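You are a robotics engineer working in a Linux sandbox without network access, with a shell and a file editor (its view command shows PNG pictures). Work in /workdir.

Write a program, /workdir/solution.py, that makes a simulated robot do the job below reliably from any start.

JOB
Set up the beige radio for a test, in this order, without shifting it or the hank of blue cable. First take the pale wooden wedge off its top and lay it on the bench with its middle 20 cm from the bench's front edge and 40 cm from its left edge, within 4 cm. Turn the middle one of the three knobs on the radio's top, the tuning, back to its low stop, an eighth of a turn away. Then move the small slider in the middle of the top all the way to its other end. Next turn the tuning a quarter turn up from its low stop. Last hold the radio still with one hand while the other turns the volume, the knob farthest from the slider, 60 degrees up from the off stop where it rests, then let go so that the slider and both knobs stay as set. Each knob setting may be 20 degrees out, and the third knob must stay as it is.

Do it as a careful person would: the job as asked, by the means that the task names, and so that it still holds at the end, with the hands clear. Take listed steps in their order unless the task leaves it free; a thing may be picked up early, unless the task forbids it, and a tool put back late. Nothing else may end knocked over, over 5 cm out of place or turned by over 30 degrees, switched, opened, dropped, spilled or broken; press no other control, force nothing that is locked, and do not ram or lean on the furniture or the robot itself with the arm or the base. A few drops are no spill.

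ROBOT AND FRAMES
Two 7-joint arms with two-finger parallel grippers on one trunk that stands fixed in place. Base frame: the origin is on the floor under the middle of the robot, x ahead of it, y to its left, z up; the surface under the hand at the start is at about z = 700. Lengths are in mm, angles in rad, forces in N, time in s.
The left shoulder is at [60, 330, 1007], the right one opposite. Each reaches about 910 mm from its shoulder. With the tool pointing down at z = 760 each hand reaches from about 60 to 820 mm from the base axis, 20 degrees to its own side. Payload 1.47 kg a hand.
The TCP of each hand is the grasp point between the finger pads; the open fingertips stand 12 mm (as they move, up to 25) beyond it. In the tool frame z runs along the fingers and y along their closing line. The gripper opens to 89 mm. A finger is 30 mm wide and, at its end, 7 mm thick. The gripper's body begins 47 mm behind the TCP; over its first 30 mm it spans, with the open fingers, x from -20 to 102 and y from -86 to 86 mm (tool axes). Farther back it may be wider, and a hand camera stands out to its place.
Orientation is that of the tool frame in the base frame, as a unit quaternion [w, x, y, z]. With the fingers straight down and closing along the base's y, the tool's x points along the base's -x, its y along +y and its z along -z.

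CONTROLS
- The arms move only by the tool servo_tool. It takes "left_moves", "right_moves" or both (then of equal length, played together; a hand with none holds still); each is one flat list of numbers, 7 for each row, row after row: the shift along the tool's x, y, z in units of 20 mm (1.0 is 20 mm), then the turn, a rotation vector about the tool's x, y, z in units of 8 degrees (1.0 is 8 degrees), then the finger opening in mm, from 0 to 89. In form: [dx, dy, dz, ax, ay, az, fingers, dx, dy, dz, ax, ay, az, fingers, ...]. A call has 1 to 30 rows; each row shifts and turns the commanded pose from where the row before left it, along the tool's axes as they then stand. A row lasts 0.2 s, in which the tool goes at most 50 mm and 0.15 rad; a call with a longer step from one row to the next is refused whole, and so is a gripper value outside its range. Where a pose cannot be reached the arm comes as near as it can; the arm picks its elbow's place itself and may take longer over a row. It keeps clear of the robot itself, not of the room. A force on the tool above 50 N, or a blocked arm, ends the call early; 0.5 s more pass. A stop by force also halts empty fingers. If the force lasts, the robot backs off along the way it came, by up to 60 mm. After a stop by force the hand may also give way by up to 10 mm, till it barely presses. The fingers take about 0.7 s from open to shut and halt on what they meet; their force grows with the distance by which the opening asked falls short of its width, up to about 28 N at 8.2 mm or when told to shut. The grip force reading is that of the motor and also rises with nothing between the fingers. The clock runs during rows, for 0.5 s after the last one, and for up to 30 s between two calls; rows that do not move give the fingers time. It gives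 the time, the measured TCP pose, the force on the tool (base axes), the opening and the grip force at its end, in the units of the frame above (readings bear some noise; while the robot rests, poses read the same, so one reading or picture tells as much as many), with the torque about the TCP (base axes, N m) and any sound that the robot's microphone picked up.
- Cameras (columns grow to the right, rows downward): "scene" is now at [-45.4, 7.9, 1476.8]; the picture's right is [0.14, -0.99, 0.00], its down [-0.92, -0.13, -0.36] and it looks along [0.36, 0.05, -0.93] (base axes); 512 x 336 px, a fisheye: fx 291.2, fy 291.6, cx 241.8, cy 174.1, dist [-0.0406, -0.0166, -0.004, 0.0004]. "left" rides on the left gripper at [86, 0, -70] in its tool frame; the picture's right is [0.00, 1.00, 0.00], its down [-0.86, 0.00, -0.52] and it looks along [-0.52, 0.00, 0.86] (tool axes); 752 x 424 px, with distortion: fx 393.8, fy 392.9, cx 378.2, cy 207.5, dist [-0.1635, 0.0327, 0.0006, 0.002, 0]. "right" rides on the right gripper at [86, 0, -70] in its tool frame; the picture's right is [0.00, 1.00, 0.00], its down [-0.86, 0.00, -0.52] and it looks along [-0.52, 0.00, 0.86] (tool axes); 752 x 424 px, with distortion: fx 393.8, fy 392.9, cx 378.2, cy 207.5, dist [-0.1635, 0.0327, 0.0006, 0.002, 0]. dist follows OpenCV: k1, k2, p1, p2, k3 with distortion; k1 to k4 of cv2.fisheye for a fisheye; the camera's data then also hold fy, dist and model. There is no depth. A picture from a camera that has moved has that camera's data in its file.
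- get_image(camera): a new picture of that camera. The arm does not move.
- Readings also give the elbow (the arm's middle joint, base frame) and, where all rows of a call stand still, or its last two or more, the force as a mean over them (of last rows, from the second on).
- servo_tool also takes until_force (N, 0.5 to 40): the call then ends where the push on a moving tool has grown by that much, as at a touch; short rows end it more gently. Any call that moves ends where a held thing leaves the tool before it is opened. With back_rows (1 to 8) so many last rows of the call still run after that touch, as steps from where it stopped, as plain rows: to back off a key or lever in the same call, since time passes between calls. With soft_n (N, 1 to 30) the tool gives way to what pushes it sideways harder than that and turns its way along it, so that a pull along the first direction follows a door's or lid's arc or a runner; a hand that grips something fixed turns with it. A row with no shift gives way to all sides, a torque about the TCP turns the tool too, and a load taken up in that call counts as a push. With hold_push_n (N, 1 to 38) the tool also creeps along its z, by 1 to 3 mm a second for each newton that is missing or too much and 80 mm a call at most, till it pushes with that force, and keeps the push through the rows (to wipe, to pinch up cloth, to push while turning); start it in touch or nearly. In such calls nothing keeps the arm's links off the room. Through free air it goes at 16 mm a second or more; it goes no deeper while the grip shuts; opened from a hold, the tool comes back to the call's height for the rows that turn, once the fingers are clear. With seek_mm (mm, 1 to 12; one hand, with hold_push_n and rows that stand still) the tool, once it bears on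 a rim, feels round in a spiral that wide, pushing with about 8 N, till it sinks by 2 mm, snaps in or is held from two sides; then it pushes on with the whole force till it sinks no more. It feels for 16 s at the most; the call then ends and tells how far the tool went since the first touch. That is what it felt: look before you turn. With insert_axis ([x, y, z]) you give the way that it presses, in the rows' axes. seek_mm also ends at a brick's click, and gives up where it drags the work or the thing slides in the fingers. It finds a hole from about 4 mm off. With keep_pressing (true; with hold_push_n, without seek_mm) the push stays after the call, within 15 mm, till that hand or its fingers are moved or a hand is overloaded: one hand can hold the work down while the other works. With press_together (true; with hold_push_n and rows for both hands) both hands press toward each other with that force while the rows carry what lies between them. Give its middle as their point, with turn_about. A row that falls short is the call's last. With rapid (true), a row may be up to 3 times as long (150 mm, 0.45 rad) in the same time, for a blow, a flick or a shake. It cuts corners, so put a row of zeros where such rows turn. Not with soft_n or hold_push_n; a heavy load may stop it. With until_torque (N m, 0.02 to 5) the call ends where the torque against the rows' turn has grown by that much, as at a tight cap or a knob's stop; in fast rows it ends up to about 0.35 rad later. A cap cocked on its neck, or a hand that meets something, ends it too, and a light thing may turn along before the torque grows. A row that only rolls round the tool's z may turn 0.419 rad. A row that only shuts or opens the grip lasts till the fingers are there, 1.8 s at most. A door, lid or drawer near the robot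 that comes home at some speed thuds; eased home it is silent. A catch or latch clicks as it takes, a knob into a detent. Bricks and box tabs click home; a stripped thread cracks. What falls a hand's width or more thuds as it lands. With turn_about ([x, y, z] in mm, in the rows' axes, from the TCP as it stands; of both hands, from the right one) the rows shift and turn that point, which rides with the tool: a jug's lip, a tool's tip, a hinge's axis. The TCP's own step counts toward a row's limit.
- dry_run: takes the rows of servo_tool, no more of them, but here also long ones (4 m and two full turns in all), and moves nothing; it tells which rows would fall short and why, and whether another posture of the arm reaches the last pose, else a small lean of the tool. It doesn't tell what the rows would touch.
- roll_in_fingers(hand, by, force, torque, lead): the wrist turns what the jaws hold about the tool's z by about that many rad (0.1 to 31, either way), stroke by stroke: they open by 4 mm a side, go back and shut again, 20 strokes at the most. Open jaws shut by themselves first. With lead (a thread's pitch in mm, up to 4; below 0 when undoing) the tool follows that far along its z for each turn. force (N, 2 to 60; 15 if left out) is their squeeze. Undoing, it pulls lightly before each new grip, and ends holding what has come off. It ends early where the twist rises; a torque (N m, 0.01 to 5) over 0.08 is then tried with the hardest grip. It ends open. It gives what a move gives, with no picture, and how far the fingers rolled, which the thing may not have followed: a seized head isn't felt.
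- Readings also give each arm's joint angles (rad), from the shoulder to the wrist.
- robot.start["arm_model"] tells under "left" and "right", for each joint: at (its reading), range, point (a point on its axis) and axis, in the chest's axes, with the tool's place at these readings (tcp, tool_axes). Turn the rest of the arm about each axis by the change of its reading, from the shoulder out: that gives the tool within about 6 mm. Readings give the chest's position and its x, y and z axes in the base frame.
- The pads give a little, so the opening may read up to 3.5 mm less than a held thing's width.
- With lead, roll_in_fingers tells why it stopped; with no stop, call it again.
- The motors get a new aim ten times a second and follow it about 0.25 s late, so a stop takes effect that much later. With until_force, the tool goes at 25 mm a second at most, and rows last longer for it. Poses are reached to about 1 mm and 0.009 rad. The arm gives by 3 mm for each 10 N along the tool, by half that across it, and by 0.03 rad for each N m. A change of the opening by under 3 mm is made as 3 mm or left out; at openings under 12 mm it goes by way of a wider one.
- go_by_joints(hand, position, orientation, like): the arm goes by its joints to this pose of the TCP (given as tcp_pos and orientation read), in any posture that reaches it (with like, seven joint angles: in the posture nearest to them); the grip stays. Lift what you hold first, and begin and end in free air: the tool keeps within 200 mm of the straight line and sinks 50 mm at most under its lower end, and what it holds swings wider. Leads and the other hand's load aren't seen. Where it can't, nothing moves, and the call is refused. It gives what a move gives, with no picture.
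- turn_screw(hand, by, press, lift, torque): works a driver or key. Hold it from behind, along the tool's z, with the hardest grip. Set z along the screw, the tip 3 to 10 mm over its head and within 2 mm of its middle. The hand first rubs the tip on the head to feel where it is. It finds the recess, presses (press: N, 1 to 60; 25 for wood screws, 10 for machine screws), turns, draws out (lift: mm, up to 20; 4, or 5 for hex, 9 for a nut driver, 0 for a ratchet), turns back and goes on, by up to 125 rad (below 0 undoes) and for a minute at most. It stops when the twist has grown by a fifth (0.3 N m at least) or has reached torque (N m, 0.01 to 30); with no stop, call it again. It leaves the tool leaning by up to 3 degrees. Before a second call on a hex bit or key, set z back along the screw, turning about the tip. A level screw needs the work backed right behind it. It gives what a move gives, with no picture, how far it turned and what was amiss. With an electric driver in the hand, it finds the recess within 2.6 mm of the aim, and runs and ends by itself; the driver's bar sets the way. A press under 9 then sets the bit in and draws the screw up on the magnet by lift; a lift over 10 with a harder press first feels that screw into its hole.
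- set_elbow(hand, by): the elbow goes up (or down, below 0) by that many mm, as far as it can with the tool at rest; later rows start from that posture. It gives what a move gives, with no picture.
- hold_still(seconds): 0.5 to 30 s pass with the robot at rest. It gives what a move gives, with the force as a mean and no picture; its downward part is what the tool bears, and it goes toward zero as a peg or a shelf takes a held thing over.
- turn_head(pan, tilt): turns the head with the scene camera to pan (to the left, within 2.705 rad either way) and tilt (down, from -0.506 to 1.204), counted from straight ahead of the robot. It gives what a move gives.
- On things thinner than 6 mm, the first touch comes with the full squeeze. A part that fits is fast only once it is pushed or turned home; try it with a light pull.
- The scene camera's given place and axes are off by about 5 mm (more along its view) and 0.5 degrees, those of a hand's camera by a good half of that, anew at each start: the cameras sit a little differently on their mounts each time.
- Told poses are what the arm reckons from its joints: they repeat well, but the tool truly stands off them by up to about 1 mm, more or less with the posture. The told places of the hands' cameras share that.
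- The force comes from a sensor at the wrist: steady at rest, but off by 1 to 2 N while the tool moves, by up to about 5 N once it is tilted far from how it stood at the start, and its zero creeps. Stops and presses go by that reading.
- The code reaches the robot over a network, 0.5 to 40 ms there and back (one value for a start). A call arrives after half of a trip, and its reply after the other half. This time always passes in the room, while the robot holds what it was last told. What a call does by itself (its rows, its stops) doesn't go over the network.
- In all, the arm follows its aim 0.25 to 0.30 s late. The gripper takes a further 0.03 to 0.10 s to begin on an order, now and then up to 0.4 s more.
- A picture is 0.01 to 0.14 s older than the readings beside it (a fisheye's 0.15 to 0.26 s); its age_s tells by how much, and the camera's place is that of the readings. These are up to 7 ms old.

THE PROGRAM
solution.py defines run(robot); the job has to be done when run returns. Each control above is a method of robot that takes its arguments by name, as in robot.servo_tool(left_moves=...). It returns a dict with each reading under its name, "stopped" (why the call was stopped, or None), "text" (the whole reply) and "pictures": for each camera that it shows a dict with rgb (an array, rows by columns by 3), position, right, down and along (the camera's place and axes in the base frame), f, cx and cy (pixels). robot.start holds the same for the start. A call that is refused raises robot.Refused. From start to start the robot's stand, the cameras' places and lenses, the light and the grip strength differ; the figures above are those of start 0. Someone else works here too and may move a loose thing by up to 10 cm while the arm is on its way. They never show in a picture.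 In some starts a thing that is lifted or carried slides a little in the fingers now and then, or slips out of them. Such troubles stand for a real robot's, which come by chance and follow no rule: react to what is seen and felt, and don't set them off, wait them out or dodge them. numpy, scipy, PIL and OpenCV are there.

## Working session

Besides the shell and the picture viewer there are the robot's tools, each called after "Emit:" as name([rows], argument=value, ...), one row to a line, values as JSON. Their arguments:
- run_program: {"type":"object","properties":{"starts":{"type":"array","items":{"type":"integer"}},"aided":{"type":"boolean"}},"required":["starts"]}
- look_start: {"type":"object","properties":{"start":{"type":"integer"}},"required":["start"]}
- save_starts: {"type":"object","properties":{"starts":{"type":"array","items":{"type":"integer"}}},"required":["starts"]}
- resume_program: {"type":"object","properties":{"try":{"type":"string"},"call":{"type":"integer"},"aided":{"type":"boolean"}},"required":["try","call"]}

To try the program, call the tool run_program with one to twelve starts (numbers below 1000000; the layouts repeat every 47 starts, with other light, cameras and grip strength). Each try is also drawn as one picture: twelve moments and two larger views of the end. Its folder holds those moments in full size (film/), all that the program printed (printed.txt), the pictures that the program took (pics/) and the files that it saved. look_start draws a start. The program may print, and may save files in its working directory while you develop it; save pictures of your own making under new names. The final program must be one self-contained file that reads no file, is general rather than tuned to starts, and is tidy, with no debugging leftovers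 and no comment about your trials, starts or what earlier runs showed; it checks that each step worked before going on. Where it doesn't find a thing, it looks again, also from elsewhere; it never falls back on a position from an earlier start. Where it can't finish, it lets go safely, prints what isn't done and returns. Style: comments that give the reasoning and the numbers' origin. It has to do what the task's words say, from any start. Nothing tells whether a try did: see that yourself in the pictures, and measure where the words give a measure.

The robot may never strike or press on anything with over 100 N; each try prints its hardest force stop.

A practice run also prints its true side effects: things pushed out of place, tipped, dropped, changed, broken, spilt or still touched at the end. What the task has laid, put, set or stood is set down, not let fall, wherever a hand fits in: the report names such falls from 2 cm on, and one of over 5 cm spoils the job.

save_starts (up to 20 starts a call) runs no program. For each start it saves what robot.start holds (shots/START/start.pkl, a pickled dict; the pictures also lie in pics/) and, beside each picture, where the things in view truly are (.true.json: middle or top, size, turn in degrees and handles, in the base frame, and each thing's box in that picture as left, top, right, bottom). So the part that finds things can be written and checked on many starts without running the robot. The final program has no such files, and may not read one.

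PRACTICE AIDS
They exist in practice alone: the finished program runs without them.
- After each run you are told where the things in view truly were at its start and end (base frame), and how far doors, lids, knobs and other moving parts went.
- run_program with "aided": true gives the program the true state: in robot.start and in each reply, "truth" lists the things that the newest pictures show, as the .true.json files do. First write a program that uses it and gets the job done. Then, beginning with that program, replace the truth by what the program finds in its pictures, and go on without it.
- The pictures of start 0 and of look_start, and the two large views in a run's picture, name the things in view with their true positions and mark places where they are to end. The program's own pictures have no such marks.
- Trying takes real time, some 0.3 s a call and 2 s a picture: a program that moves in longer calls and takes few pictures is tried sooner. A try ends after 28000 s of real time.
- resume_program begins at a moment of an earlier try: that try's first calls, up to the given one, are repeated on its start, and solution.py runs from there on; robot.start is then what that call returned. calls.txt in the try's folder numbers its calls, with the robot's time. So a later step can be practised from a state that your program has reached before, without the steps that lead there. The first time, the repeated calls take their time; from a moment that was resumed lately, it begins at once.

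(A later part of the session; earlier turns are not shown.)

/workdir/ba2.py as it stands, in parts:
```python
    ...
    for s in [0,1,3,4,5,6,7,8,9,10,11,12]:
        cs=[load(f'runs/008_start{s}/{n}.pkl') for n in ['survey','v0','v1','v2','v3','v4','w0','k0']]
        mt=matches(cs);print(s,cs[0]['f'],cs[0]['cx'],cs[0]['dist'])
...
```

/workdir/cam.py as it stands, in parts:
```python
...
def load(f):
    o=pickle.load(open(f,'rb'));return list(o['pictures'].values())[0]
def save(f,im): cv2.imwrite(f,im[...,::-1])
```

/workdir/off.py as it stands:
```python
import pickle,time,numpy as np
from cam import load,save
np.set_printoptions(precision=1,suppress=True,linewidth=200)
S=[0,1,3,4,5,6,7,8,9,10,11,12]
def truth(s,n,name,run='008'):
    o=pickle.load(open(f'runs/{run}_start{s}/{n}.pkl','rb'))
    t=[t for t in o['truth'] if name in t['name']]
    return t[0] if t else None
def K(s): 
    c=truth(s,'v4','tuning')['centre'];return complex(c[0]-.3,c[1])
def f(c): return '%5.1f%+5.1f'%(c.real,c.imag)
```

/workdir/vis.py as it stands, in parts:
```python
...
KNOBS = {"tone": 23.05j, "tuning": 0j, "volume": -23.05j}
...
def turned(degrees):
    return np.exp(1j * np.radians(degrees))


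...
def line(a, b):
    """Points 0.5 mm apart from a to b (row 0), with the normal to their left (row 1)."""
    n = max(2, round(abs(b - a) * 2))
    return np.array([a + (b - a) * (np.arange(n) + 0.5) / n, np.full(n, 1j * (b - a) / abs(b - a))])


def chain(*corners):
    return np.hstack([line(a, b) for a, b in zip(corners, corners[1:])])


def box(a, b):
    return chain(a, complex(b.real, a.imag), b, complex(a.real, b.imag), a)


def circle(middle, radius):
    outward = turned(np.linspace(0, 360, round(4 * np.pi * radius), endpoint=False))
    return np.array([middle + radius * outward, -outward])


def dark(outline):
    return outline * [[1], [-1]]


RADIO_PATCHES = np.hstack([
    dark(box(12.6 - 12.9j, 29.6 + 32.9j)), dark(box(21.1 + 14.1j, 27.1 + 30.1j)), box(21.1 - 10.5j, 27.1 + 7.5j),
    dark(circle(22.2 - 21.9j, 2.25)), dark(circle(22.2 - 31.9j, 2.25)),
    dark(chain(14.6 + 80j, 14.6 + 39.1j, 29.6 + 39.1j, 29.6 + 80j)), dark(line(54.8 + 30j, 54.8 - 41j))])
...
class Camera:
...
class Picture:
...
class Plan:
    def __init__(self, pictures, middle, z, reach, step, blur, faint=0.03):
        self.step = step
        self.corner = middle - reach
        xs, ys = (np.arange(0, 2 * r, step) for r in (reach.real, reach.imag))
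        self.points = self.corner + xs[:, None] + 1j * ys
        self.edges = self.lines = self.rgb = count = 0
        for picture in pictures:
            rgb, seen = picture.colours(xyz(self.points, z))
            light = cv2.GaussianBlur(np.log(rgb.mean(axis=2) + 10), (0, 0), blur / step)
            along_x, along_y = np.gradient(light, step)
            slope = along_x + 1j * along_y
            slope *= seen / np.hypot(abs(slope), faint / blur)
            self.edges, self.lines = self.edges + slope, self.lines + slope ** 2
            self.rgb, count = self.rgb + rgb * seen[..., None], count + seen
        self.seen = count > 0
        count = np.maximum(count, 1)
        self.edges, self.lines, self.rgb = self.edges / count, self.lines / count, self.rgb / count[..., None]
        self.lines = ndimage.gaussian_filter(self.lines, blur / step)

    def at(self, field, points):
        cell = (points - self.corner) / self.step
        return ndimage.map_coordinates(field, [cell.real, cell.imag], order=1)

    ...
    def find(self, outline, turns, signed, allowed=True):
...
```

```bash
cd /workdir; cat > t.py <<'E'
from vis import *
from off import *
import cam as C
M=pickle.load(open('m008c.pkl','rb'))
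PT=dark(np.hstack([line(0.5-.6j,4.6-.6j),line(4.6+.6j,0.5+.6j)]))
rows=[];E={}
for s in S:
    cam=Camera();cam.mount=M[s][:6]
    out=[];row=[]
    for n in ['v4','k0','k1','s0']:
        p=Picture(load(f'runs/008_start{s}/{n}.pkl'),cam)
        c=truth(s,n,'tuning')['centre'];k=complex(c[0],c[1])
        pl=Plan([p],k+22+15j,800,55+85j,0.5,0.6);sc,pos,tn=pl.find(RADIO_PATCHES,np.arange(-8,9,1),True,abs(pl.points-k)<8)
        o=[]
        for kn in KNOBS:
            mid=pos+KNOBS[kn]*turned(tn)
            pl=Plan([p],mid,812.2,9+9j,0.15,0.3,0.03)
            s2,p2,t2=pl.find(np.hstack([PT,PT,circle(0,5.15)]),np.arange(0,360,6),True,abs(pl.points-mid)<1.8)
            a=(180+tn-t2+45)%360-45;tr=truth(s,n,kn)['now']
            o.append('%.2f %3.0f %3.1f'%(s2,a-tr,abs(p2-mid)));E.setdefault(n,[]).append(a-tr)
            im=np.clip(pl.rgb*190/np.percentile(pl.rgb,90),0,255).astype(np.uint8)[::-1,::-1].copy()
            row.append(im)
        out.append(','.join(o))
    rows.append(np.hstack(row));print('%2d'%s,' |'.join(out))
save('v/a.png',np.vstack(rows[:9]))
for n in E: print(n,np.mean(E[n]),np.std(E[n]))
E
python t.py
```

```text
 0 0.86   5 0.4,0.91   0 0.1,0.83   4 0.4 |0.86   7 0.5,0.90   4 0.1,0.93   1 0.2 |0.91   4 0.8,0.84  -3 1.2,0.83   4 1.1 |0.93   2 0.4,0.95   2 0.4,0.84  -5 0.5
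 1 0.87   3 0.5,0.90   1 0.3,0.84   1 0.3 |0.85   6 0.5,0.91   3 0.4,0.92   4 0.3 |0.91   3 0.4,0.89  -1 0.7,0.84   8 1.0 |0.91  -1 0.1,0.95   1 0.3,0.85  -4 0.3
 3 0.85   2 0.3,0.93   1 0.6,0.87   5 0.8 |0.89   6 0.3,0.92   1 0.4,0.93   0 0.2 |0.92   2 0.3,0.84  -3 0.7,0.92   5 0.6 |0.95   2 0.4,0.94  -2 0.4,0.81  -6 0.4
 4 0.76   0 0.5,0.86   2 0.6,0.73  -3 0.6 |0.84   6 0.3,0.89   4 0.2,0.91   2 0.3 |0.90   3 0.4,0.88   0 0.3,0.73   3 0.1 |0.91   3 0.4,0.94   1 0.5,0.78  -7 0.6
 5 0.88   2 0.4,0.95   1 0.4,0.86  -1 0.4 |0.91   3 0.4,0.91   2 0.3,0.93   2 0.2 |0.91   4 0.0,0.87  -3 0.7,0.86   6 0.7 |0.96   2 0.4,0.97   2 0.4,0.82  -5 0.4
 6 0.88   2 0.3,0.92  -2 0.4,0.84   4 0.6 |0.85   6 0.4,0.90   4 0.3,0.92   3 0.2 |0.91   3 0.9,0.79   1 1.2,0.82   3 1.5 |0.95   1 0.1,0.96   1 0.3,0.86  -7 0.3
 7 0.83   4 0.4,0.90  -1 0.4,0.83   0 0.3 |0.86   5 0.3,0.90   3 0.0,0.93   2 0.2 |0.91   3 0.6,0.87   2 1.1,0.92   4 1.1 |0.95   1 0.2,0.96   1 0.3,0.82  -7 0.4
 8 0.87   3 0.6,0.93   2 0.6,0.80   3 0.8 |0.86   7 0.5,0.89   3 0.2,0.92   3 0.3 |0.92   1 0.5,0.83  -2 0.9,0.86   5 0.8 |0.93   1 0.7,0.93  -1 0.7,0.82  -6 0.7
 9 0.89   0 0.5,0.94   0 0.3,0.82   2 0.4 |0.90   4 0.3,0.91   2 0.1,0.93   0 0.1 |0.92   3 0.5,0.89  -1 0.6,0.85   6 0.6 |0.96   3 0.3,0.95  -0 0.5,0.88  -1 0.4
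10 0.91   4 0.4,0.94   0 0.3,0.87  -1 0.1 |0.87   5 0.7,0.90   1 0.4,0.93   1 0.3 |0.94   1 0.7,0.83   3 0.9,0.79   6 1.0 |0.96   2 0.1,0.96  -0 0.2,0.80  -5 0.3
11 0.86   1 0.3,0.92   1 0.3,0.83   1 0.4 |0.84   6 0.5,0.91   2 0.2,0.92   1 0.2 |0.89   2 0.8,0.80  -3 1.3,0.82   3 1.1 |0.91   1 0.3,0.95   2 0.4,0.86  -8 0.6
12 0.88   1 0.5,0.91  -3 0.5,0.83  -2 0.6 |0.85   8 0.5,0.90   3 0.3,0.92   1 0.0 |0.89   2 0.2,0.78  -3 0.5,0.82  12 0.3 |0.95  -0 0.4,0.95  -1 0.5,0.81  -5 0.4
v4 1.2499135871467801 2.020708954361793
k0 3.4089202848098847 2.0184004559271878
k1 2.3464139882171304 3.293112142929407
s0 -1.3071868378575089 3.3795838666878457
```

View /workdir/v/a.png

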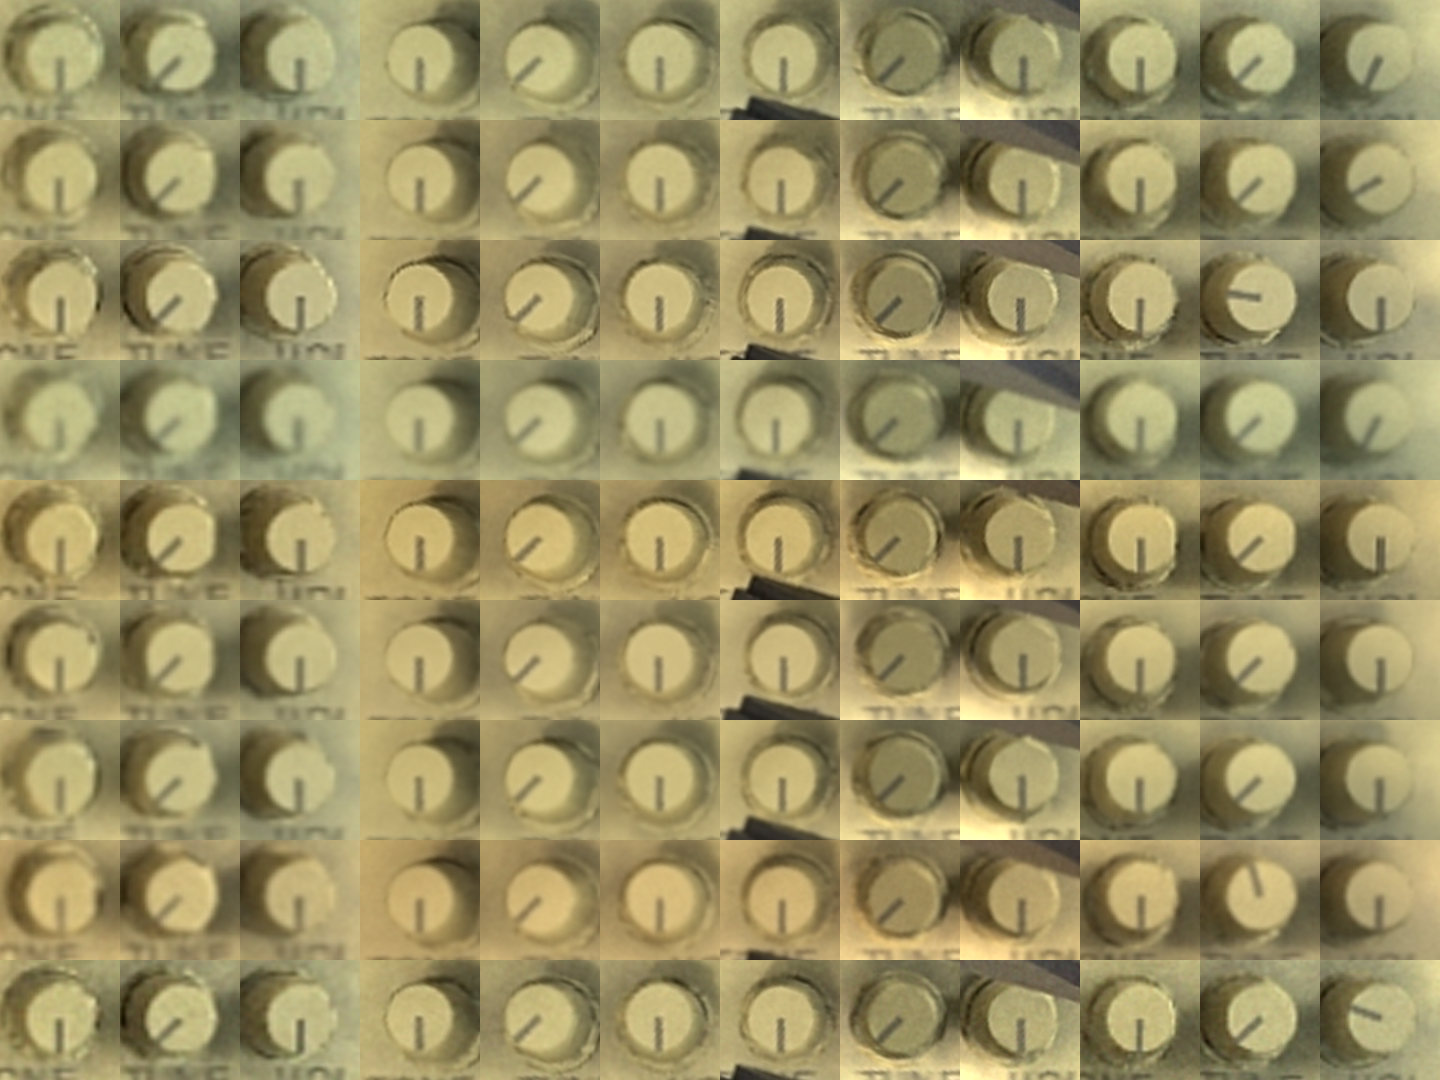

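```bash
cd /workdir; cat > t.py <<'E'
from vis import *
from off import *
import cam as C
M=pickle.load(open('m008c.pkl','rb'))
PT=dark(np.hstack([line(0.5-.6j,4.6-.6j),line(4.6+.6j,0.5+.6j)]))
rows=[];E={}
for s in S:
    cam=Camera();cam.mount=M[s][:6]
    out=[];row=[]
    for n in ['v4','k0','k1','s0']:
        p=Picture(load(f'runs/008_start{s}/{n}.pkl'),cam)
        c=truth(s,n,'tuning')['centre'];k=complex(c[0],c[1])
        pl=Plan([p],k+22+15j,800,55+85j,0.5,0.6);sc,pos,tn=pl.find(RADIO_PATCHES,np.arange(-8,9,1),True,abs(pl.points-k)<8)
        o=[]
        for kn in KNOBS:
            mid=pos+KNOBS[kn]*turned(tn)
            pl=Plan([p],mid,812.2,9+9j,0.15,0.3,0.03)
            s2,p2,t2=pl.find(np.hstack([PT,PT,circle(0,5.15)]),np.arange(0,360,6),True,abs(pl.points-mid)<1.8)
            tr=truth(s,n,kn)['now'];err=lambda t:(180+tn-t+45)%360-45-tr
            E.setdefault((n,'0'),[]).append(err(t2))
            # darkest place across the line, then a straight fit
            g=ndimage.gaussian_filter(pl.rgb.mean(2),2)
            r=np.linspace(0.9,4.0,12);u=np.linspace(-1.5,1.5,61)
            for it in range(2):
                v=pl.at(g,p2+turned(t2)*(r[:,None]+1j*u))
                w=np.maximum(v.min(1,keepdims=True)*.5+.5*np.minimum(v[:,:1],v[:,-1:])-v,0)+1e-9
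                a,b=np.polyfit(r,(w*u).sum(1)/w.sum(1),1)
                p2=p2+turned(t2)*1j*b;t2=t2+np.degrees(np.arctan(a))
            E.setdefault((n,'1'),[]).append(err(t2))
        # slider
        pl=Plan([p],pos+56j*turned(tn),806,12+18j,0.25,0.4,0.03)
        q=(pl.points-pos)/turned(tn)
        s3,p3,t3=pl.find(box(-3.4-3.7j,3.4+3.7j),[tn],False,(abs(q.real)<2)&(abs(q.imag-56)<9))
        s4=pl.find(box(-3.4-3.7j,3.4+3.7j),[tn],False,(abs(q.real)<2)&(abs(q.imag-56)<9)&(abs(pl.points-p3)>4))[0]
        s5,p5,t5=pl.find(box(-3.4-3.7j,3.4+3.7j),[tn],True,(abs(q.real)<2)&(abs(q.imag-56)<9))
        out.append('%.2f %s (%.2f) %.2f %s'%(s3,f((p3-pos)/turned(tn)),s4,s5,f((p5-pos)/turned(tn))))
        row.append(np.clip(pl.rgb*190/np.percentile(pl.rgb,90),0,255).astype(np.uint8)[::-1,::-1])
    print('%2d'%s,' |'.join(out),truth(s,'s0','slider')['now']);rows.append(np.hstack(row))
save('v/a.png',np.hstack([np.vstack(rows[:6]),np.vstack(rows[6:])]))
for n in sorted(E): print(n,'%.1f %.1f %.1f'%(np.mean(E[n]),np.std(E[n]),np.max(np.abs(E[n]))))
E
python t.py
```

```text
 0 0.45  -1.3+62.6 (0.45) 0.33  -1.9+61.8 |0.45  -1.7+62.0 (0.28) 0.34  -0.7+61.1 |0.45  -1.5+61.7 (0.32) 0.36  -2.1+60.8 |0.44  -0.9+61.5 (0.11) 0.67  -1.1+61.5 0.0
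 1 0.38  -1.3+62.6 (0.25) 0.32  -1.9+62.0 |0.47  -1.6+61.9 (0.25) 0.35  -0.6+60.9 |0.46  -1.7+62.1 (0.31) 0.45  -0.8+61.3 |0.49  -1.1+62.0 (0.49) 0.76  -1.4+62.0 0.0
 3 0.44  -1.3+62.5 (0.26) 0.44  -0.9+61.8 |0.52  -1.3+62.1 (0.31) 0.41  -0.6+61.2 |0.49  -1.4+62.1 (0.31) 0.51  -0.7+61.4 |0.48  -1.0+61.8 (0.09) 0.70  -1.1+61.8 0.0
 4 0.30  -1.4+62.7 (0.30) 0.31  -1.1+61.7 |0.42  -1.6+62.3 (0.31) 0.32  -0.5+61.2 |0.42  -1.4+63.1 (0.31) 0.45  -0.5+62.1 |0.42  -0.6+61.7 (0.09) 0.62  -0.9+61.7 0.0
 5 0.47  -1.6+62.5 (0.26) 0.41  -1.0+61.9 |0.49  -1.4+61.9 (0.27) 0.38  -0.4+61.0 |0.50  -1.5+62.4 (0.33) 0.51  -0.6+61.5 |0.46  -0.9+61.8 (0.46) 0.58  -1.1+61.8 0.0
 6 0.40  -1.3+62.5 (0.10) 0.47  -0.9+61.8 |0.48  -1.6+62.0 (0.34) 0.33  -0.4+61.0 |0.46  -1.6+61.5 (0.34) 0.40  -0.7+60.6 |0.46  -1.1+62.0 (0.17) 0.69  -1.4+61.9 0.0
 7 0.43  -1.4+62.5 (0.30) 0.43  -0.6+62.0 |0.48  -1.5+62.0 (0.28) 0.35  -0.4+61.0 |0.45  -1.7+61.7 (0.31) 0.45  -0.9+61.0 |0.46  -0.9+61.9 (0.46) 0.67  -0.9+62.0 0.0
 8 0.31  -1.3+62.2 (0.20) 0.31  -1.7+61.5 |0.44  -1.7+62.0 (0.26) 0.33  -0.7+61.1 |0.42  -1.5+61.8 (0.34) 0.43  -0.6+61.0 |0.44  -0.6+61.2 (0.10) 0.66  -0.7+61.2 0.0
 9 0.38  -1.5+62.7 (0.19) 0.26  -2.2+61.8 |0.50  -1.4+61.9 (0.39) 0.34  -0.5+61.0 |0.50  -1.4+61.9 (0.33) 0.42  -0.7+61.1 |0.40  -1.0+62.0 (0.06) 0.61  -1.2+61.9 0.0
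10 0.42  -1.2+62.6 (0.35) 0.58  -0.8+62.1 |0.49  -1.4+61.6 (0.29) 0.32  -0.6+60.7 |0.46  -1.4+61.7 (0.29) 0.47  -0.6+60.9 |0.43  -0.8+62.0 (0.12) 0.60  -1.1+61.7 0.0
11 0.37  -1.8+62.4 (0.29) 0.42  -1.2+61.7 |0.48  -1.6+62.2 (0.35) 0.34  -0.5+61.1 |0.47  -1.6+61.6 (0.36) 0.44  -0.8+60.8 |0.49  -0.6+61.6 (0.12) 0.75  -0.9+61.6 0.0
12 0.41  -1.2+62.5 (0.41) 0.33  -1.9+61.8 |0.44  -1.4+61.9 (0.26) 0.35  -0.5+60.9 |0.45  -1.6+62.5 (0.33) 0.36  -1.2+61.6 |0.46  -0.6+61.6 (0.11) 0.70  -1.1+61.6 0.0
('k0', '0') 3.4 2.0 7.9
('k0', '1') -0.3 0.8 2.2
('k1', '0') 2.3 3.3 12.2
('k1', '1') -0.2 0.7 1.7
('s0', '0') -1.3 3.4 8.1
('s0', '1') -0.1 1.0 3.6
('v4', '0') 1.2 2.0 5.1
('v4', '1') 0.0 0.9 2.7
```

View /workdir/v/a.png

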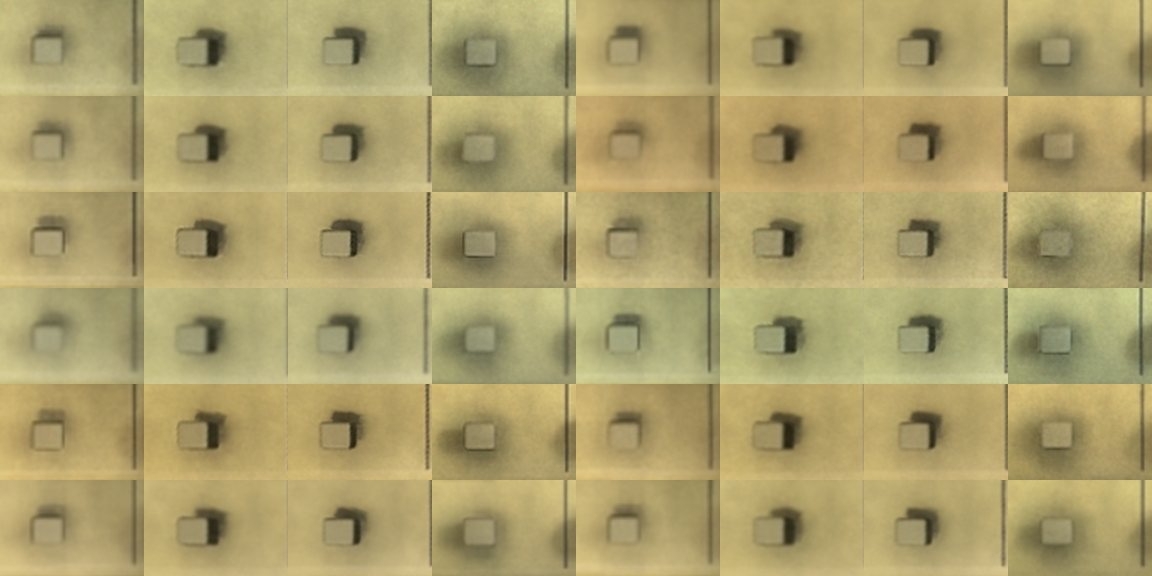

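```bash
cd /workdir; cat > t.py <<'E'
from vis import *
from off import *
rows=[]
for s in S[:8]:
    p=Picture(load(f'runs/008_start{s}/bench.pkl'),Camera())
    pl=Plan([p],450+450j,700,350+450j,2.5,2.5,0.05)
    im=np.clip(pl.rgb*1.6,0,255)*pl.seen[...,None]
    r=np.log((pl.rgb[...,0]+5)/(pl.rgb[...,2]+5))
    rows.append(np.vstack([im[::-1,::-1],np.clip(r*250,0,255)[::-1,::-1,None].repeat(3,2)]).astype(np.uint8))
save('v/a.png',np.vstack([np.hstack(rows[:4]),np.hstack(rows[4:])]))
E
python t.py
```

```text
(no output)
```

View /workdir/v/a.png

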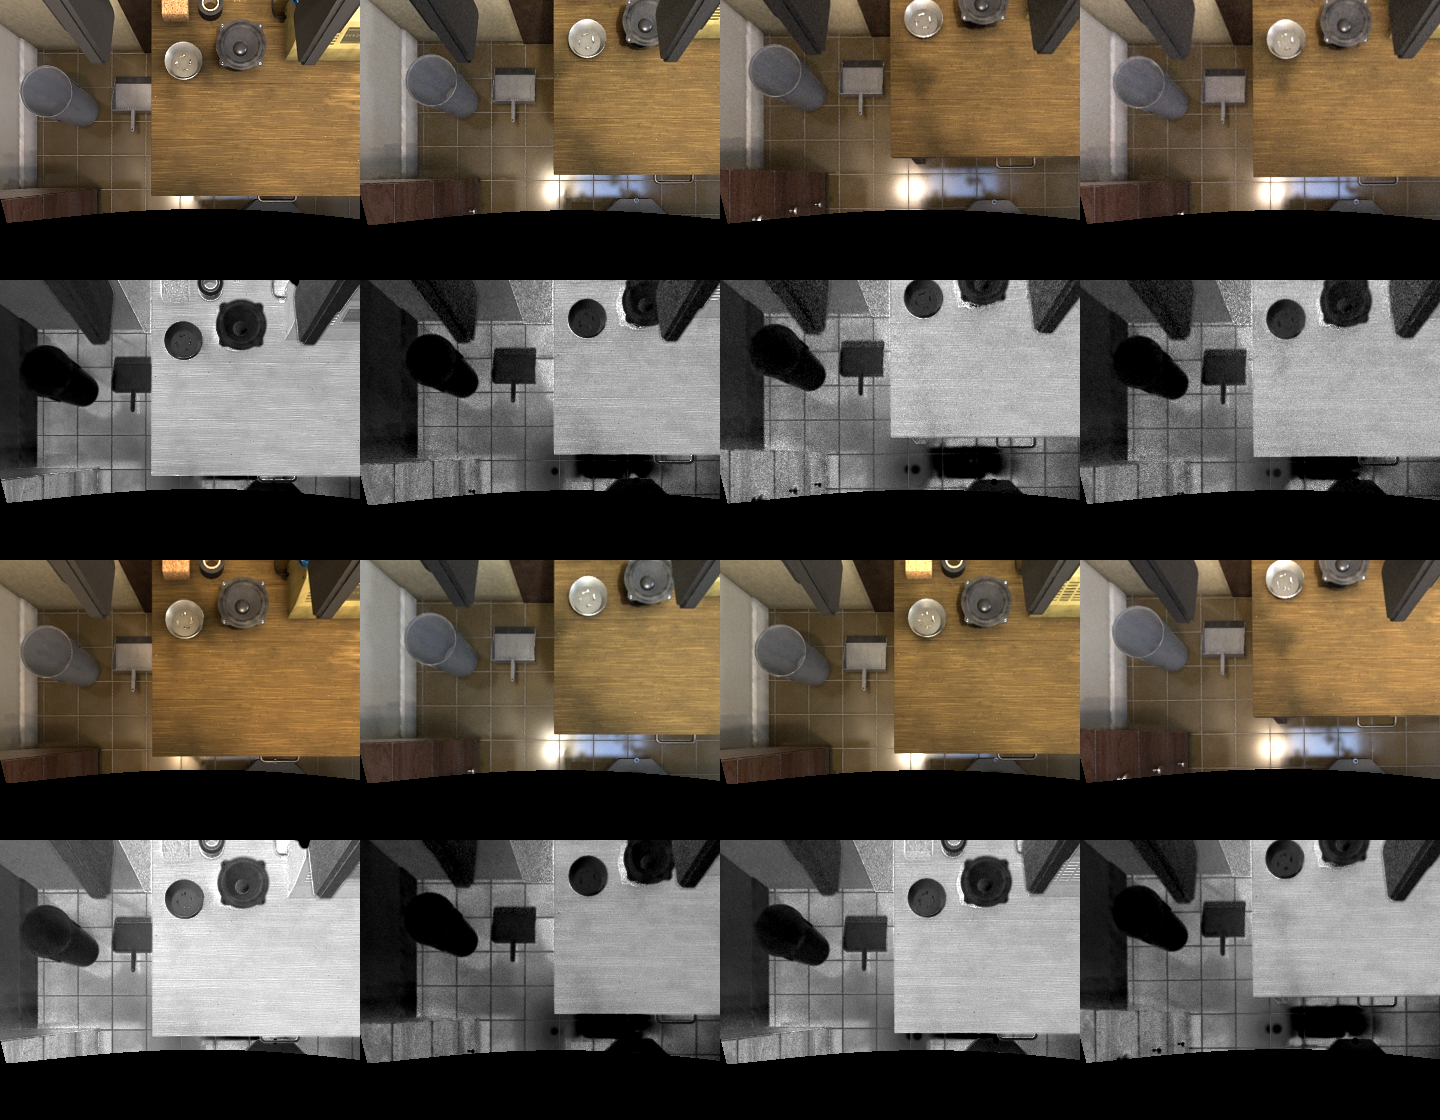

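```bash
cd /workdir; python - <<'E'
s=open('vis.py').read()
s=s.replace("blur, faint=0.03):","blur, faint=0.03, mix=(1 / 3, 1 / 3, 1 / 3)):").replace("np.log(rgb.mean(axis=2) + 10)","np.log(np.maximum(rgb @ np.float32(mix), 0) + 10)")
open('vis.py','w').write(s)
E
cat > t.py <<'E'
from vis import *
from off import *
CO=chain(250+0j,0j,-250j)
for s in S:
    p=Picture(load(f'runs/008_start{s}/bench.pkl'),Camera());t=time.time()
    pl=Plan([p],480+400j,700,400+500j,3,3,0.08,(1,0,-1))
    sc,pos,tn=pl.find(CO,np.arange(-20,21,1.),True)
    sc2,pos2,tn2=pl.find(CO,np.arange(-20,21,1.),True,abs(pl.points-pos)>25)
    print(s,'%.2f'%sc,f(pos+(200-400j)*turned(tn)-(K(s)+.3-181+137j)),'%.1f'%tn,'%.2f'%sc2,f(pos2-pos),'%.1f'%(time.time()-t))
E
python t.py
```

```text
0 0.60  -1.2 -1.3 -1.2 0.53 107.5 -4.5 0.9
1 0.75   5.0 -7.0 0.0 0.55  -0.6-119.8 0.9
3 0.78  -3.0 +3.0 0.0 0.57 -39.3 -9.5 0.9
4 0.71   2.0 -6.0 -0.0 0.53  -7.0-100.2 0.9
5 0.52 145.0 -2.0 0.0 0.51 -145.8-126.2 0.9
6 0.83   5.0 -7.0 0.0 0.55   0.5-122.7 0.9
7 0.76   7.0 -6.0 0.0 0.51 114.0 -2.5 0.9
8 0.80   0.0 -3.0 0.0 0.58 -40.1 -9.7 0.9
9 0.70   2.0 -3.0 0.0 0.57  -6.1-103.8 0.9
10 0.71   4.0 +0.7 -0.0 0.53   0.1-125.2 0.9
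11 0.75   8.0 -7.0 0.0 0.55  -1.4-122.9 0.9
12 0.76   1.0 -3.0 0.0 0.52  -6.0-252.0 0.9
```

```bash
cd /workdir; cat > t.py <<'E'
from vis import *
from off import *
rows=[]
for s in (0,5,7,3):
    p=Picture(load(f'runs/008_start{s}/bench.pkl'),Camera())
    c=K(s)-381+537j
    pl=Plan([p],c+60-130j,700,110+190j,0.6,3,0.08,(1,0,-1))
    im=np.clip(pl.rgb*1.8,0,255)*pl.seen[...,None]
    rows.append(im[::-1,::-1].astype(np.uint8))
save('v/a.png',np.vstack([np.hstack(rows[:2]),np.hstack(rows[2:])]))
E
python t.py
```

```text
(no output)
```

View /workdir/v/a.png

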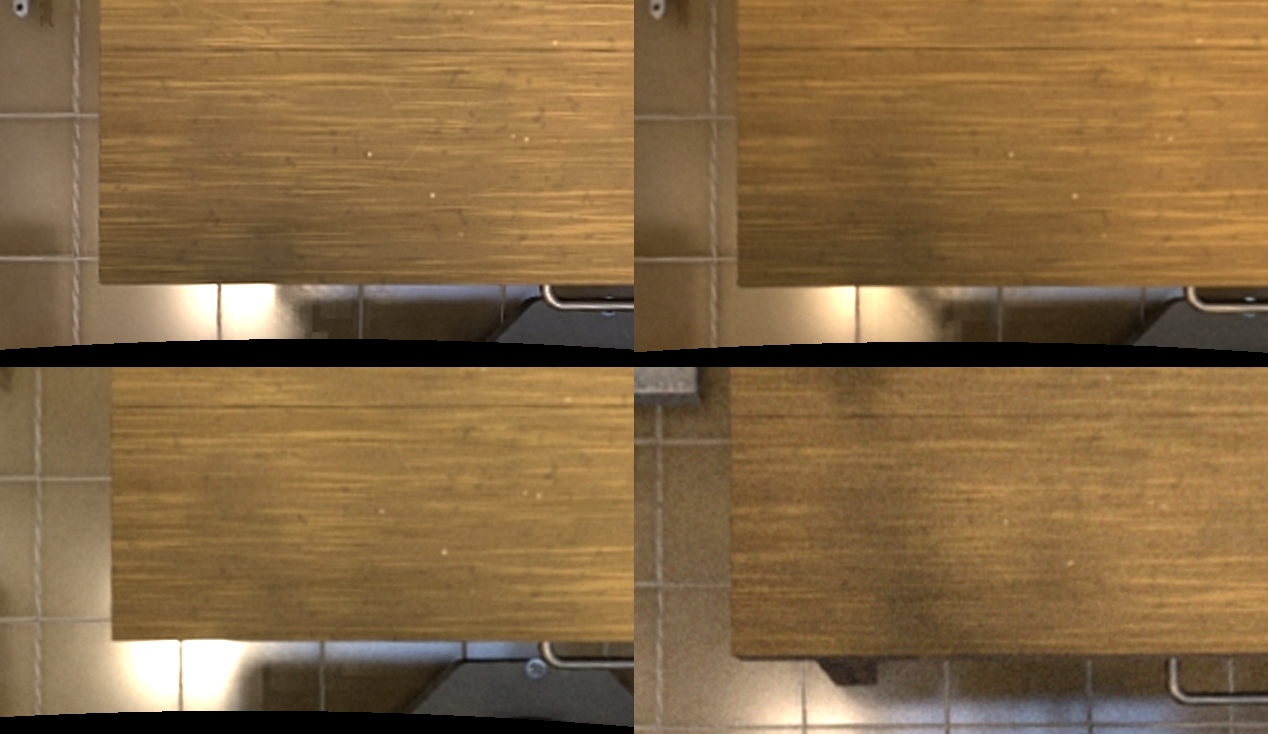

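```bash
cd /workdir; sed -i 's/np.log(np.maximum(rgb @ np.float32(mix), 0) + 10)/np.log(rgb + 10) @ np.float32(mix)/' vis.py
cat > t.py <<'E'
from vis import *
from off import *
for L,faint in ((250,0.04),(350,0.06)):
 CO=chain(L+0j,0j,-L*1j)
 for s in S:
    p=Picture(load(f'runs/008_start{s}/bench.pkl'),Camera());t=time.time()
    pl=Plan([p],480+400j,700,400+500j,3,3,faint,(1,0,-1))
    sc,pos,tn=pl.find(CO,np.arange(-20,21,1.),True)
    sc2,pos2,tn2=pl.find(CO,np.arange(-20,21,1.),True,abs(pl.points-pos)>25)
    print(s,'%.2f'%sc,f(pos+(200-400j)*turned(tn)-(K(s)+.3-181+137j)),'%.1f'%tn,'%.2f'%sc2,f(pos2-pos),'%.1f'%(time.time()-t))
E
python t.py
```

```text
0 0.92   1.0 +1.0 0.0 0.59  23.8 -1.9 1.0
1 0.71  12.9 +1.0 2.1 0.59   3.4+68.4 0.9
3 0.78   0.3 +4.2 0.7 0.64 -19.3 +1.4 0.9
4 0.86   3.5 -1.5 1.2 0.64   1.1+41.9 0.9
5 0.90  -2.0 -2.0 0.0 0.62  18.0+285.0 0.9
6 0.71  13.9 +0.6 2.2 0.58   3.1+69.3 0.9
7 0.91   8.1 -5.7 0.4 0.64  -1.3+40.1 0.9
8 0.74   7.4 +1.7 1.8 0.62 -30.3 -3.7 0.9
9 0.86  -1.0 -3.0 0.0 0.62 -12.0+315.0 0.9
10 0.92   5.3 -0.5 0.4 0.57  19.8+285.0 0.9
11 0.73  12.8 -1.6 1.6 0.59   3.2+69.4 0.9
12 0.90  -2.0 -3.0 0.0 0.64   0.0+36.0 0.9
0 0.82  -2.0 +1.0 0.0 0.50   3.1-122.3 0.8
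1 0.62   5.4 -1.9 0.7 0.56   1.7+66.5 0.8
3 0.63   1.1 +4.9 0.9 0.55 -26.9 -1.4 0.8
4 0.69   0.0 -1.6 0.7 0.60   1.0+40.2 0.8
5 0.81  -2.0 -2.0 0.0 0.50   0.0-126.0 0.8
6 0.60  -1.0-10.7 -1.0 0.56  -3.7+69.4 0.8
7 0.76   4.0 -6.0 0.0 0.59   0.0+39.0 0.8
8 0.59   4.2 +0.8 1.2 0.52 -28.8 -2.3 0.8
9 0.69  -1.0 -3.0 0.0 0.57   0.0+42.0 0.8
10 0.84   4.5 +0.6 0.5 0.52   3.2-121.9 0.8
11 0.62   5.0 -4.0 0.0 0.55   0.0+66.0 0.8
12 0.73  -0.2 -1.5 0.5 0.59   1.8+36.4 0.8
```

```bash
cd /workdir; cat > t.py <<'E'
from vis import *
from off import *
for L,W,faint,mix,blur in ((250,400,0.04,(1,0,-1),3),(250,400,0.04,(1.2,0,-1),3),(250,400,0.04,(1.4,0,-1),3),(250,400,0.03,(1.2,0,-1),2),(250,400,0.06,(1.2,0,-1),5),(250,400,0.04,(.6,.6,-1),3)):
 CO=chain(L+0j,0j,-W*1j);o=[]
 for s in S:
    p=Picture(load(f'runs/008_start{s}/bench.pkl'),Camera());t=time.time()
    pl=Plan([p],480+400j,700,400+500j,3,blur,faint,mix)
    sc,pos,tn=pl.find(CO,np.arange(-4,5,1.),True)
    sc2,pos2,tn2=pl.find(CO,np.arange(-4,5,1.),True,abs(pl.points-pos)>25)
    o.append('%.2f/%.2f %2.0f'%(sc,sc2,abs(pos+(200-400j)*turned(tn)-(K(s)+.3-181+137j))))
 print(mix,blur,' '.join(o))
E
python t.py
```

```text
(1, 0, -1) 3 0.92/0.61  2 0.73/0.68  5 0.80/0.65  4 0.87/0.71  3 0.91/0.62  3 0.74/0.66 11 0.91/0.71  7 0.76/0.66  3 0.87/0.68  3 0.93/0.63  2 0.76/0.67  6 0.91/0.71  4
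(1.2, 0, -1) 3 0.90/0.62  2 0.79/0.65  7 0.87/0.67  4 0.90/0.69  5 0.87/0.63  3 0.82/0.64  8 0.92/0.70  7 0.84/0.67  2 0.88/0.65  3 0.92/0.64  4 0.82/0.65  9 0.92/0.71  4
(1.4, 0, -1) 3 0.76/0.63  1 0.83/0.66  7 0.90/0.67  4 0.87/0.65  4 0.74/0.64  4 0.86/0.64  9 0.90/0.66  9 0.89/0.67  3 0.82/0.67  4 0.87/0.65  4 0.84/0.65 10 0.87/0.65  5
(1.2, 0, -1) 2 0.91/0.63  2 0.78/0.68  4 0.87/0.70  4 0.90/0.72  5 0.89/0.63  3 0.82/0.65  9 0.93/0.72  7 0.84/0.69  2 0.89/0.69  3 0.93/0.64  4 0.82/0.68  9 0.93/0.72  4
(1.2, 0, -1) 5 0.86/0.86  2 0.77/0.63  7 0.82/0.82  4 0.86/0.62  3 0.83/0.83  3 0.80/0.62  7 0.89/0.63  7 0.80/0.80  3 0.84/0.64  3 0.89/0.62  4 0.79/0.62  9 0.88/0.64  4
(0.6, 0.6, -1) 3 0.85/0.61  2 0.78/0.63  8 0.83/0.64  4 0.86/0.65  3 0.82/0.62  3 0.81/0.61  8 0.89/0.67  9 0.81/0.64  3 0.84/0.63  3 0.89/0.63  4 0.80/0.62  9 0.88/0.67  4
```

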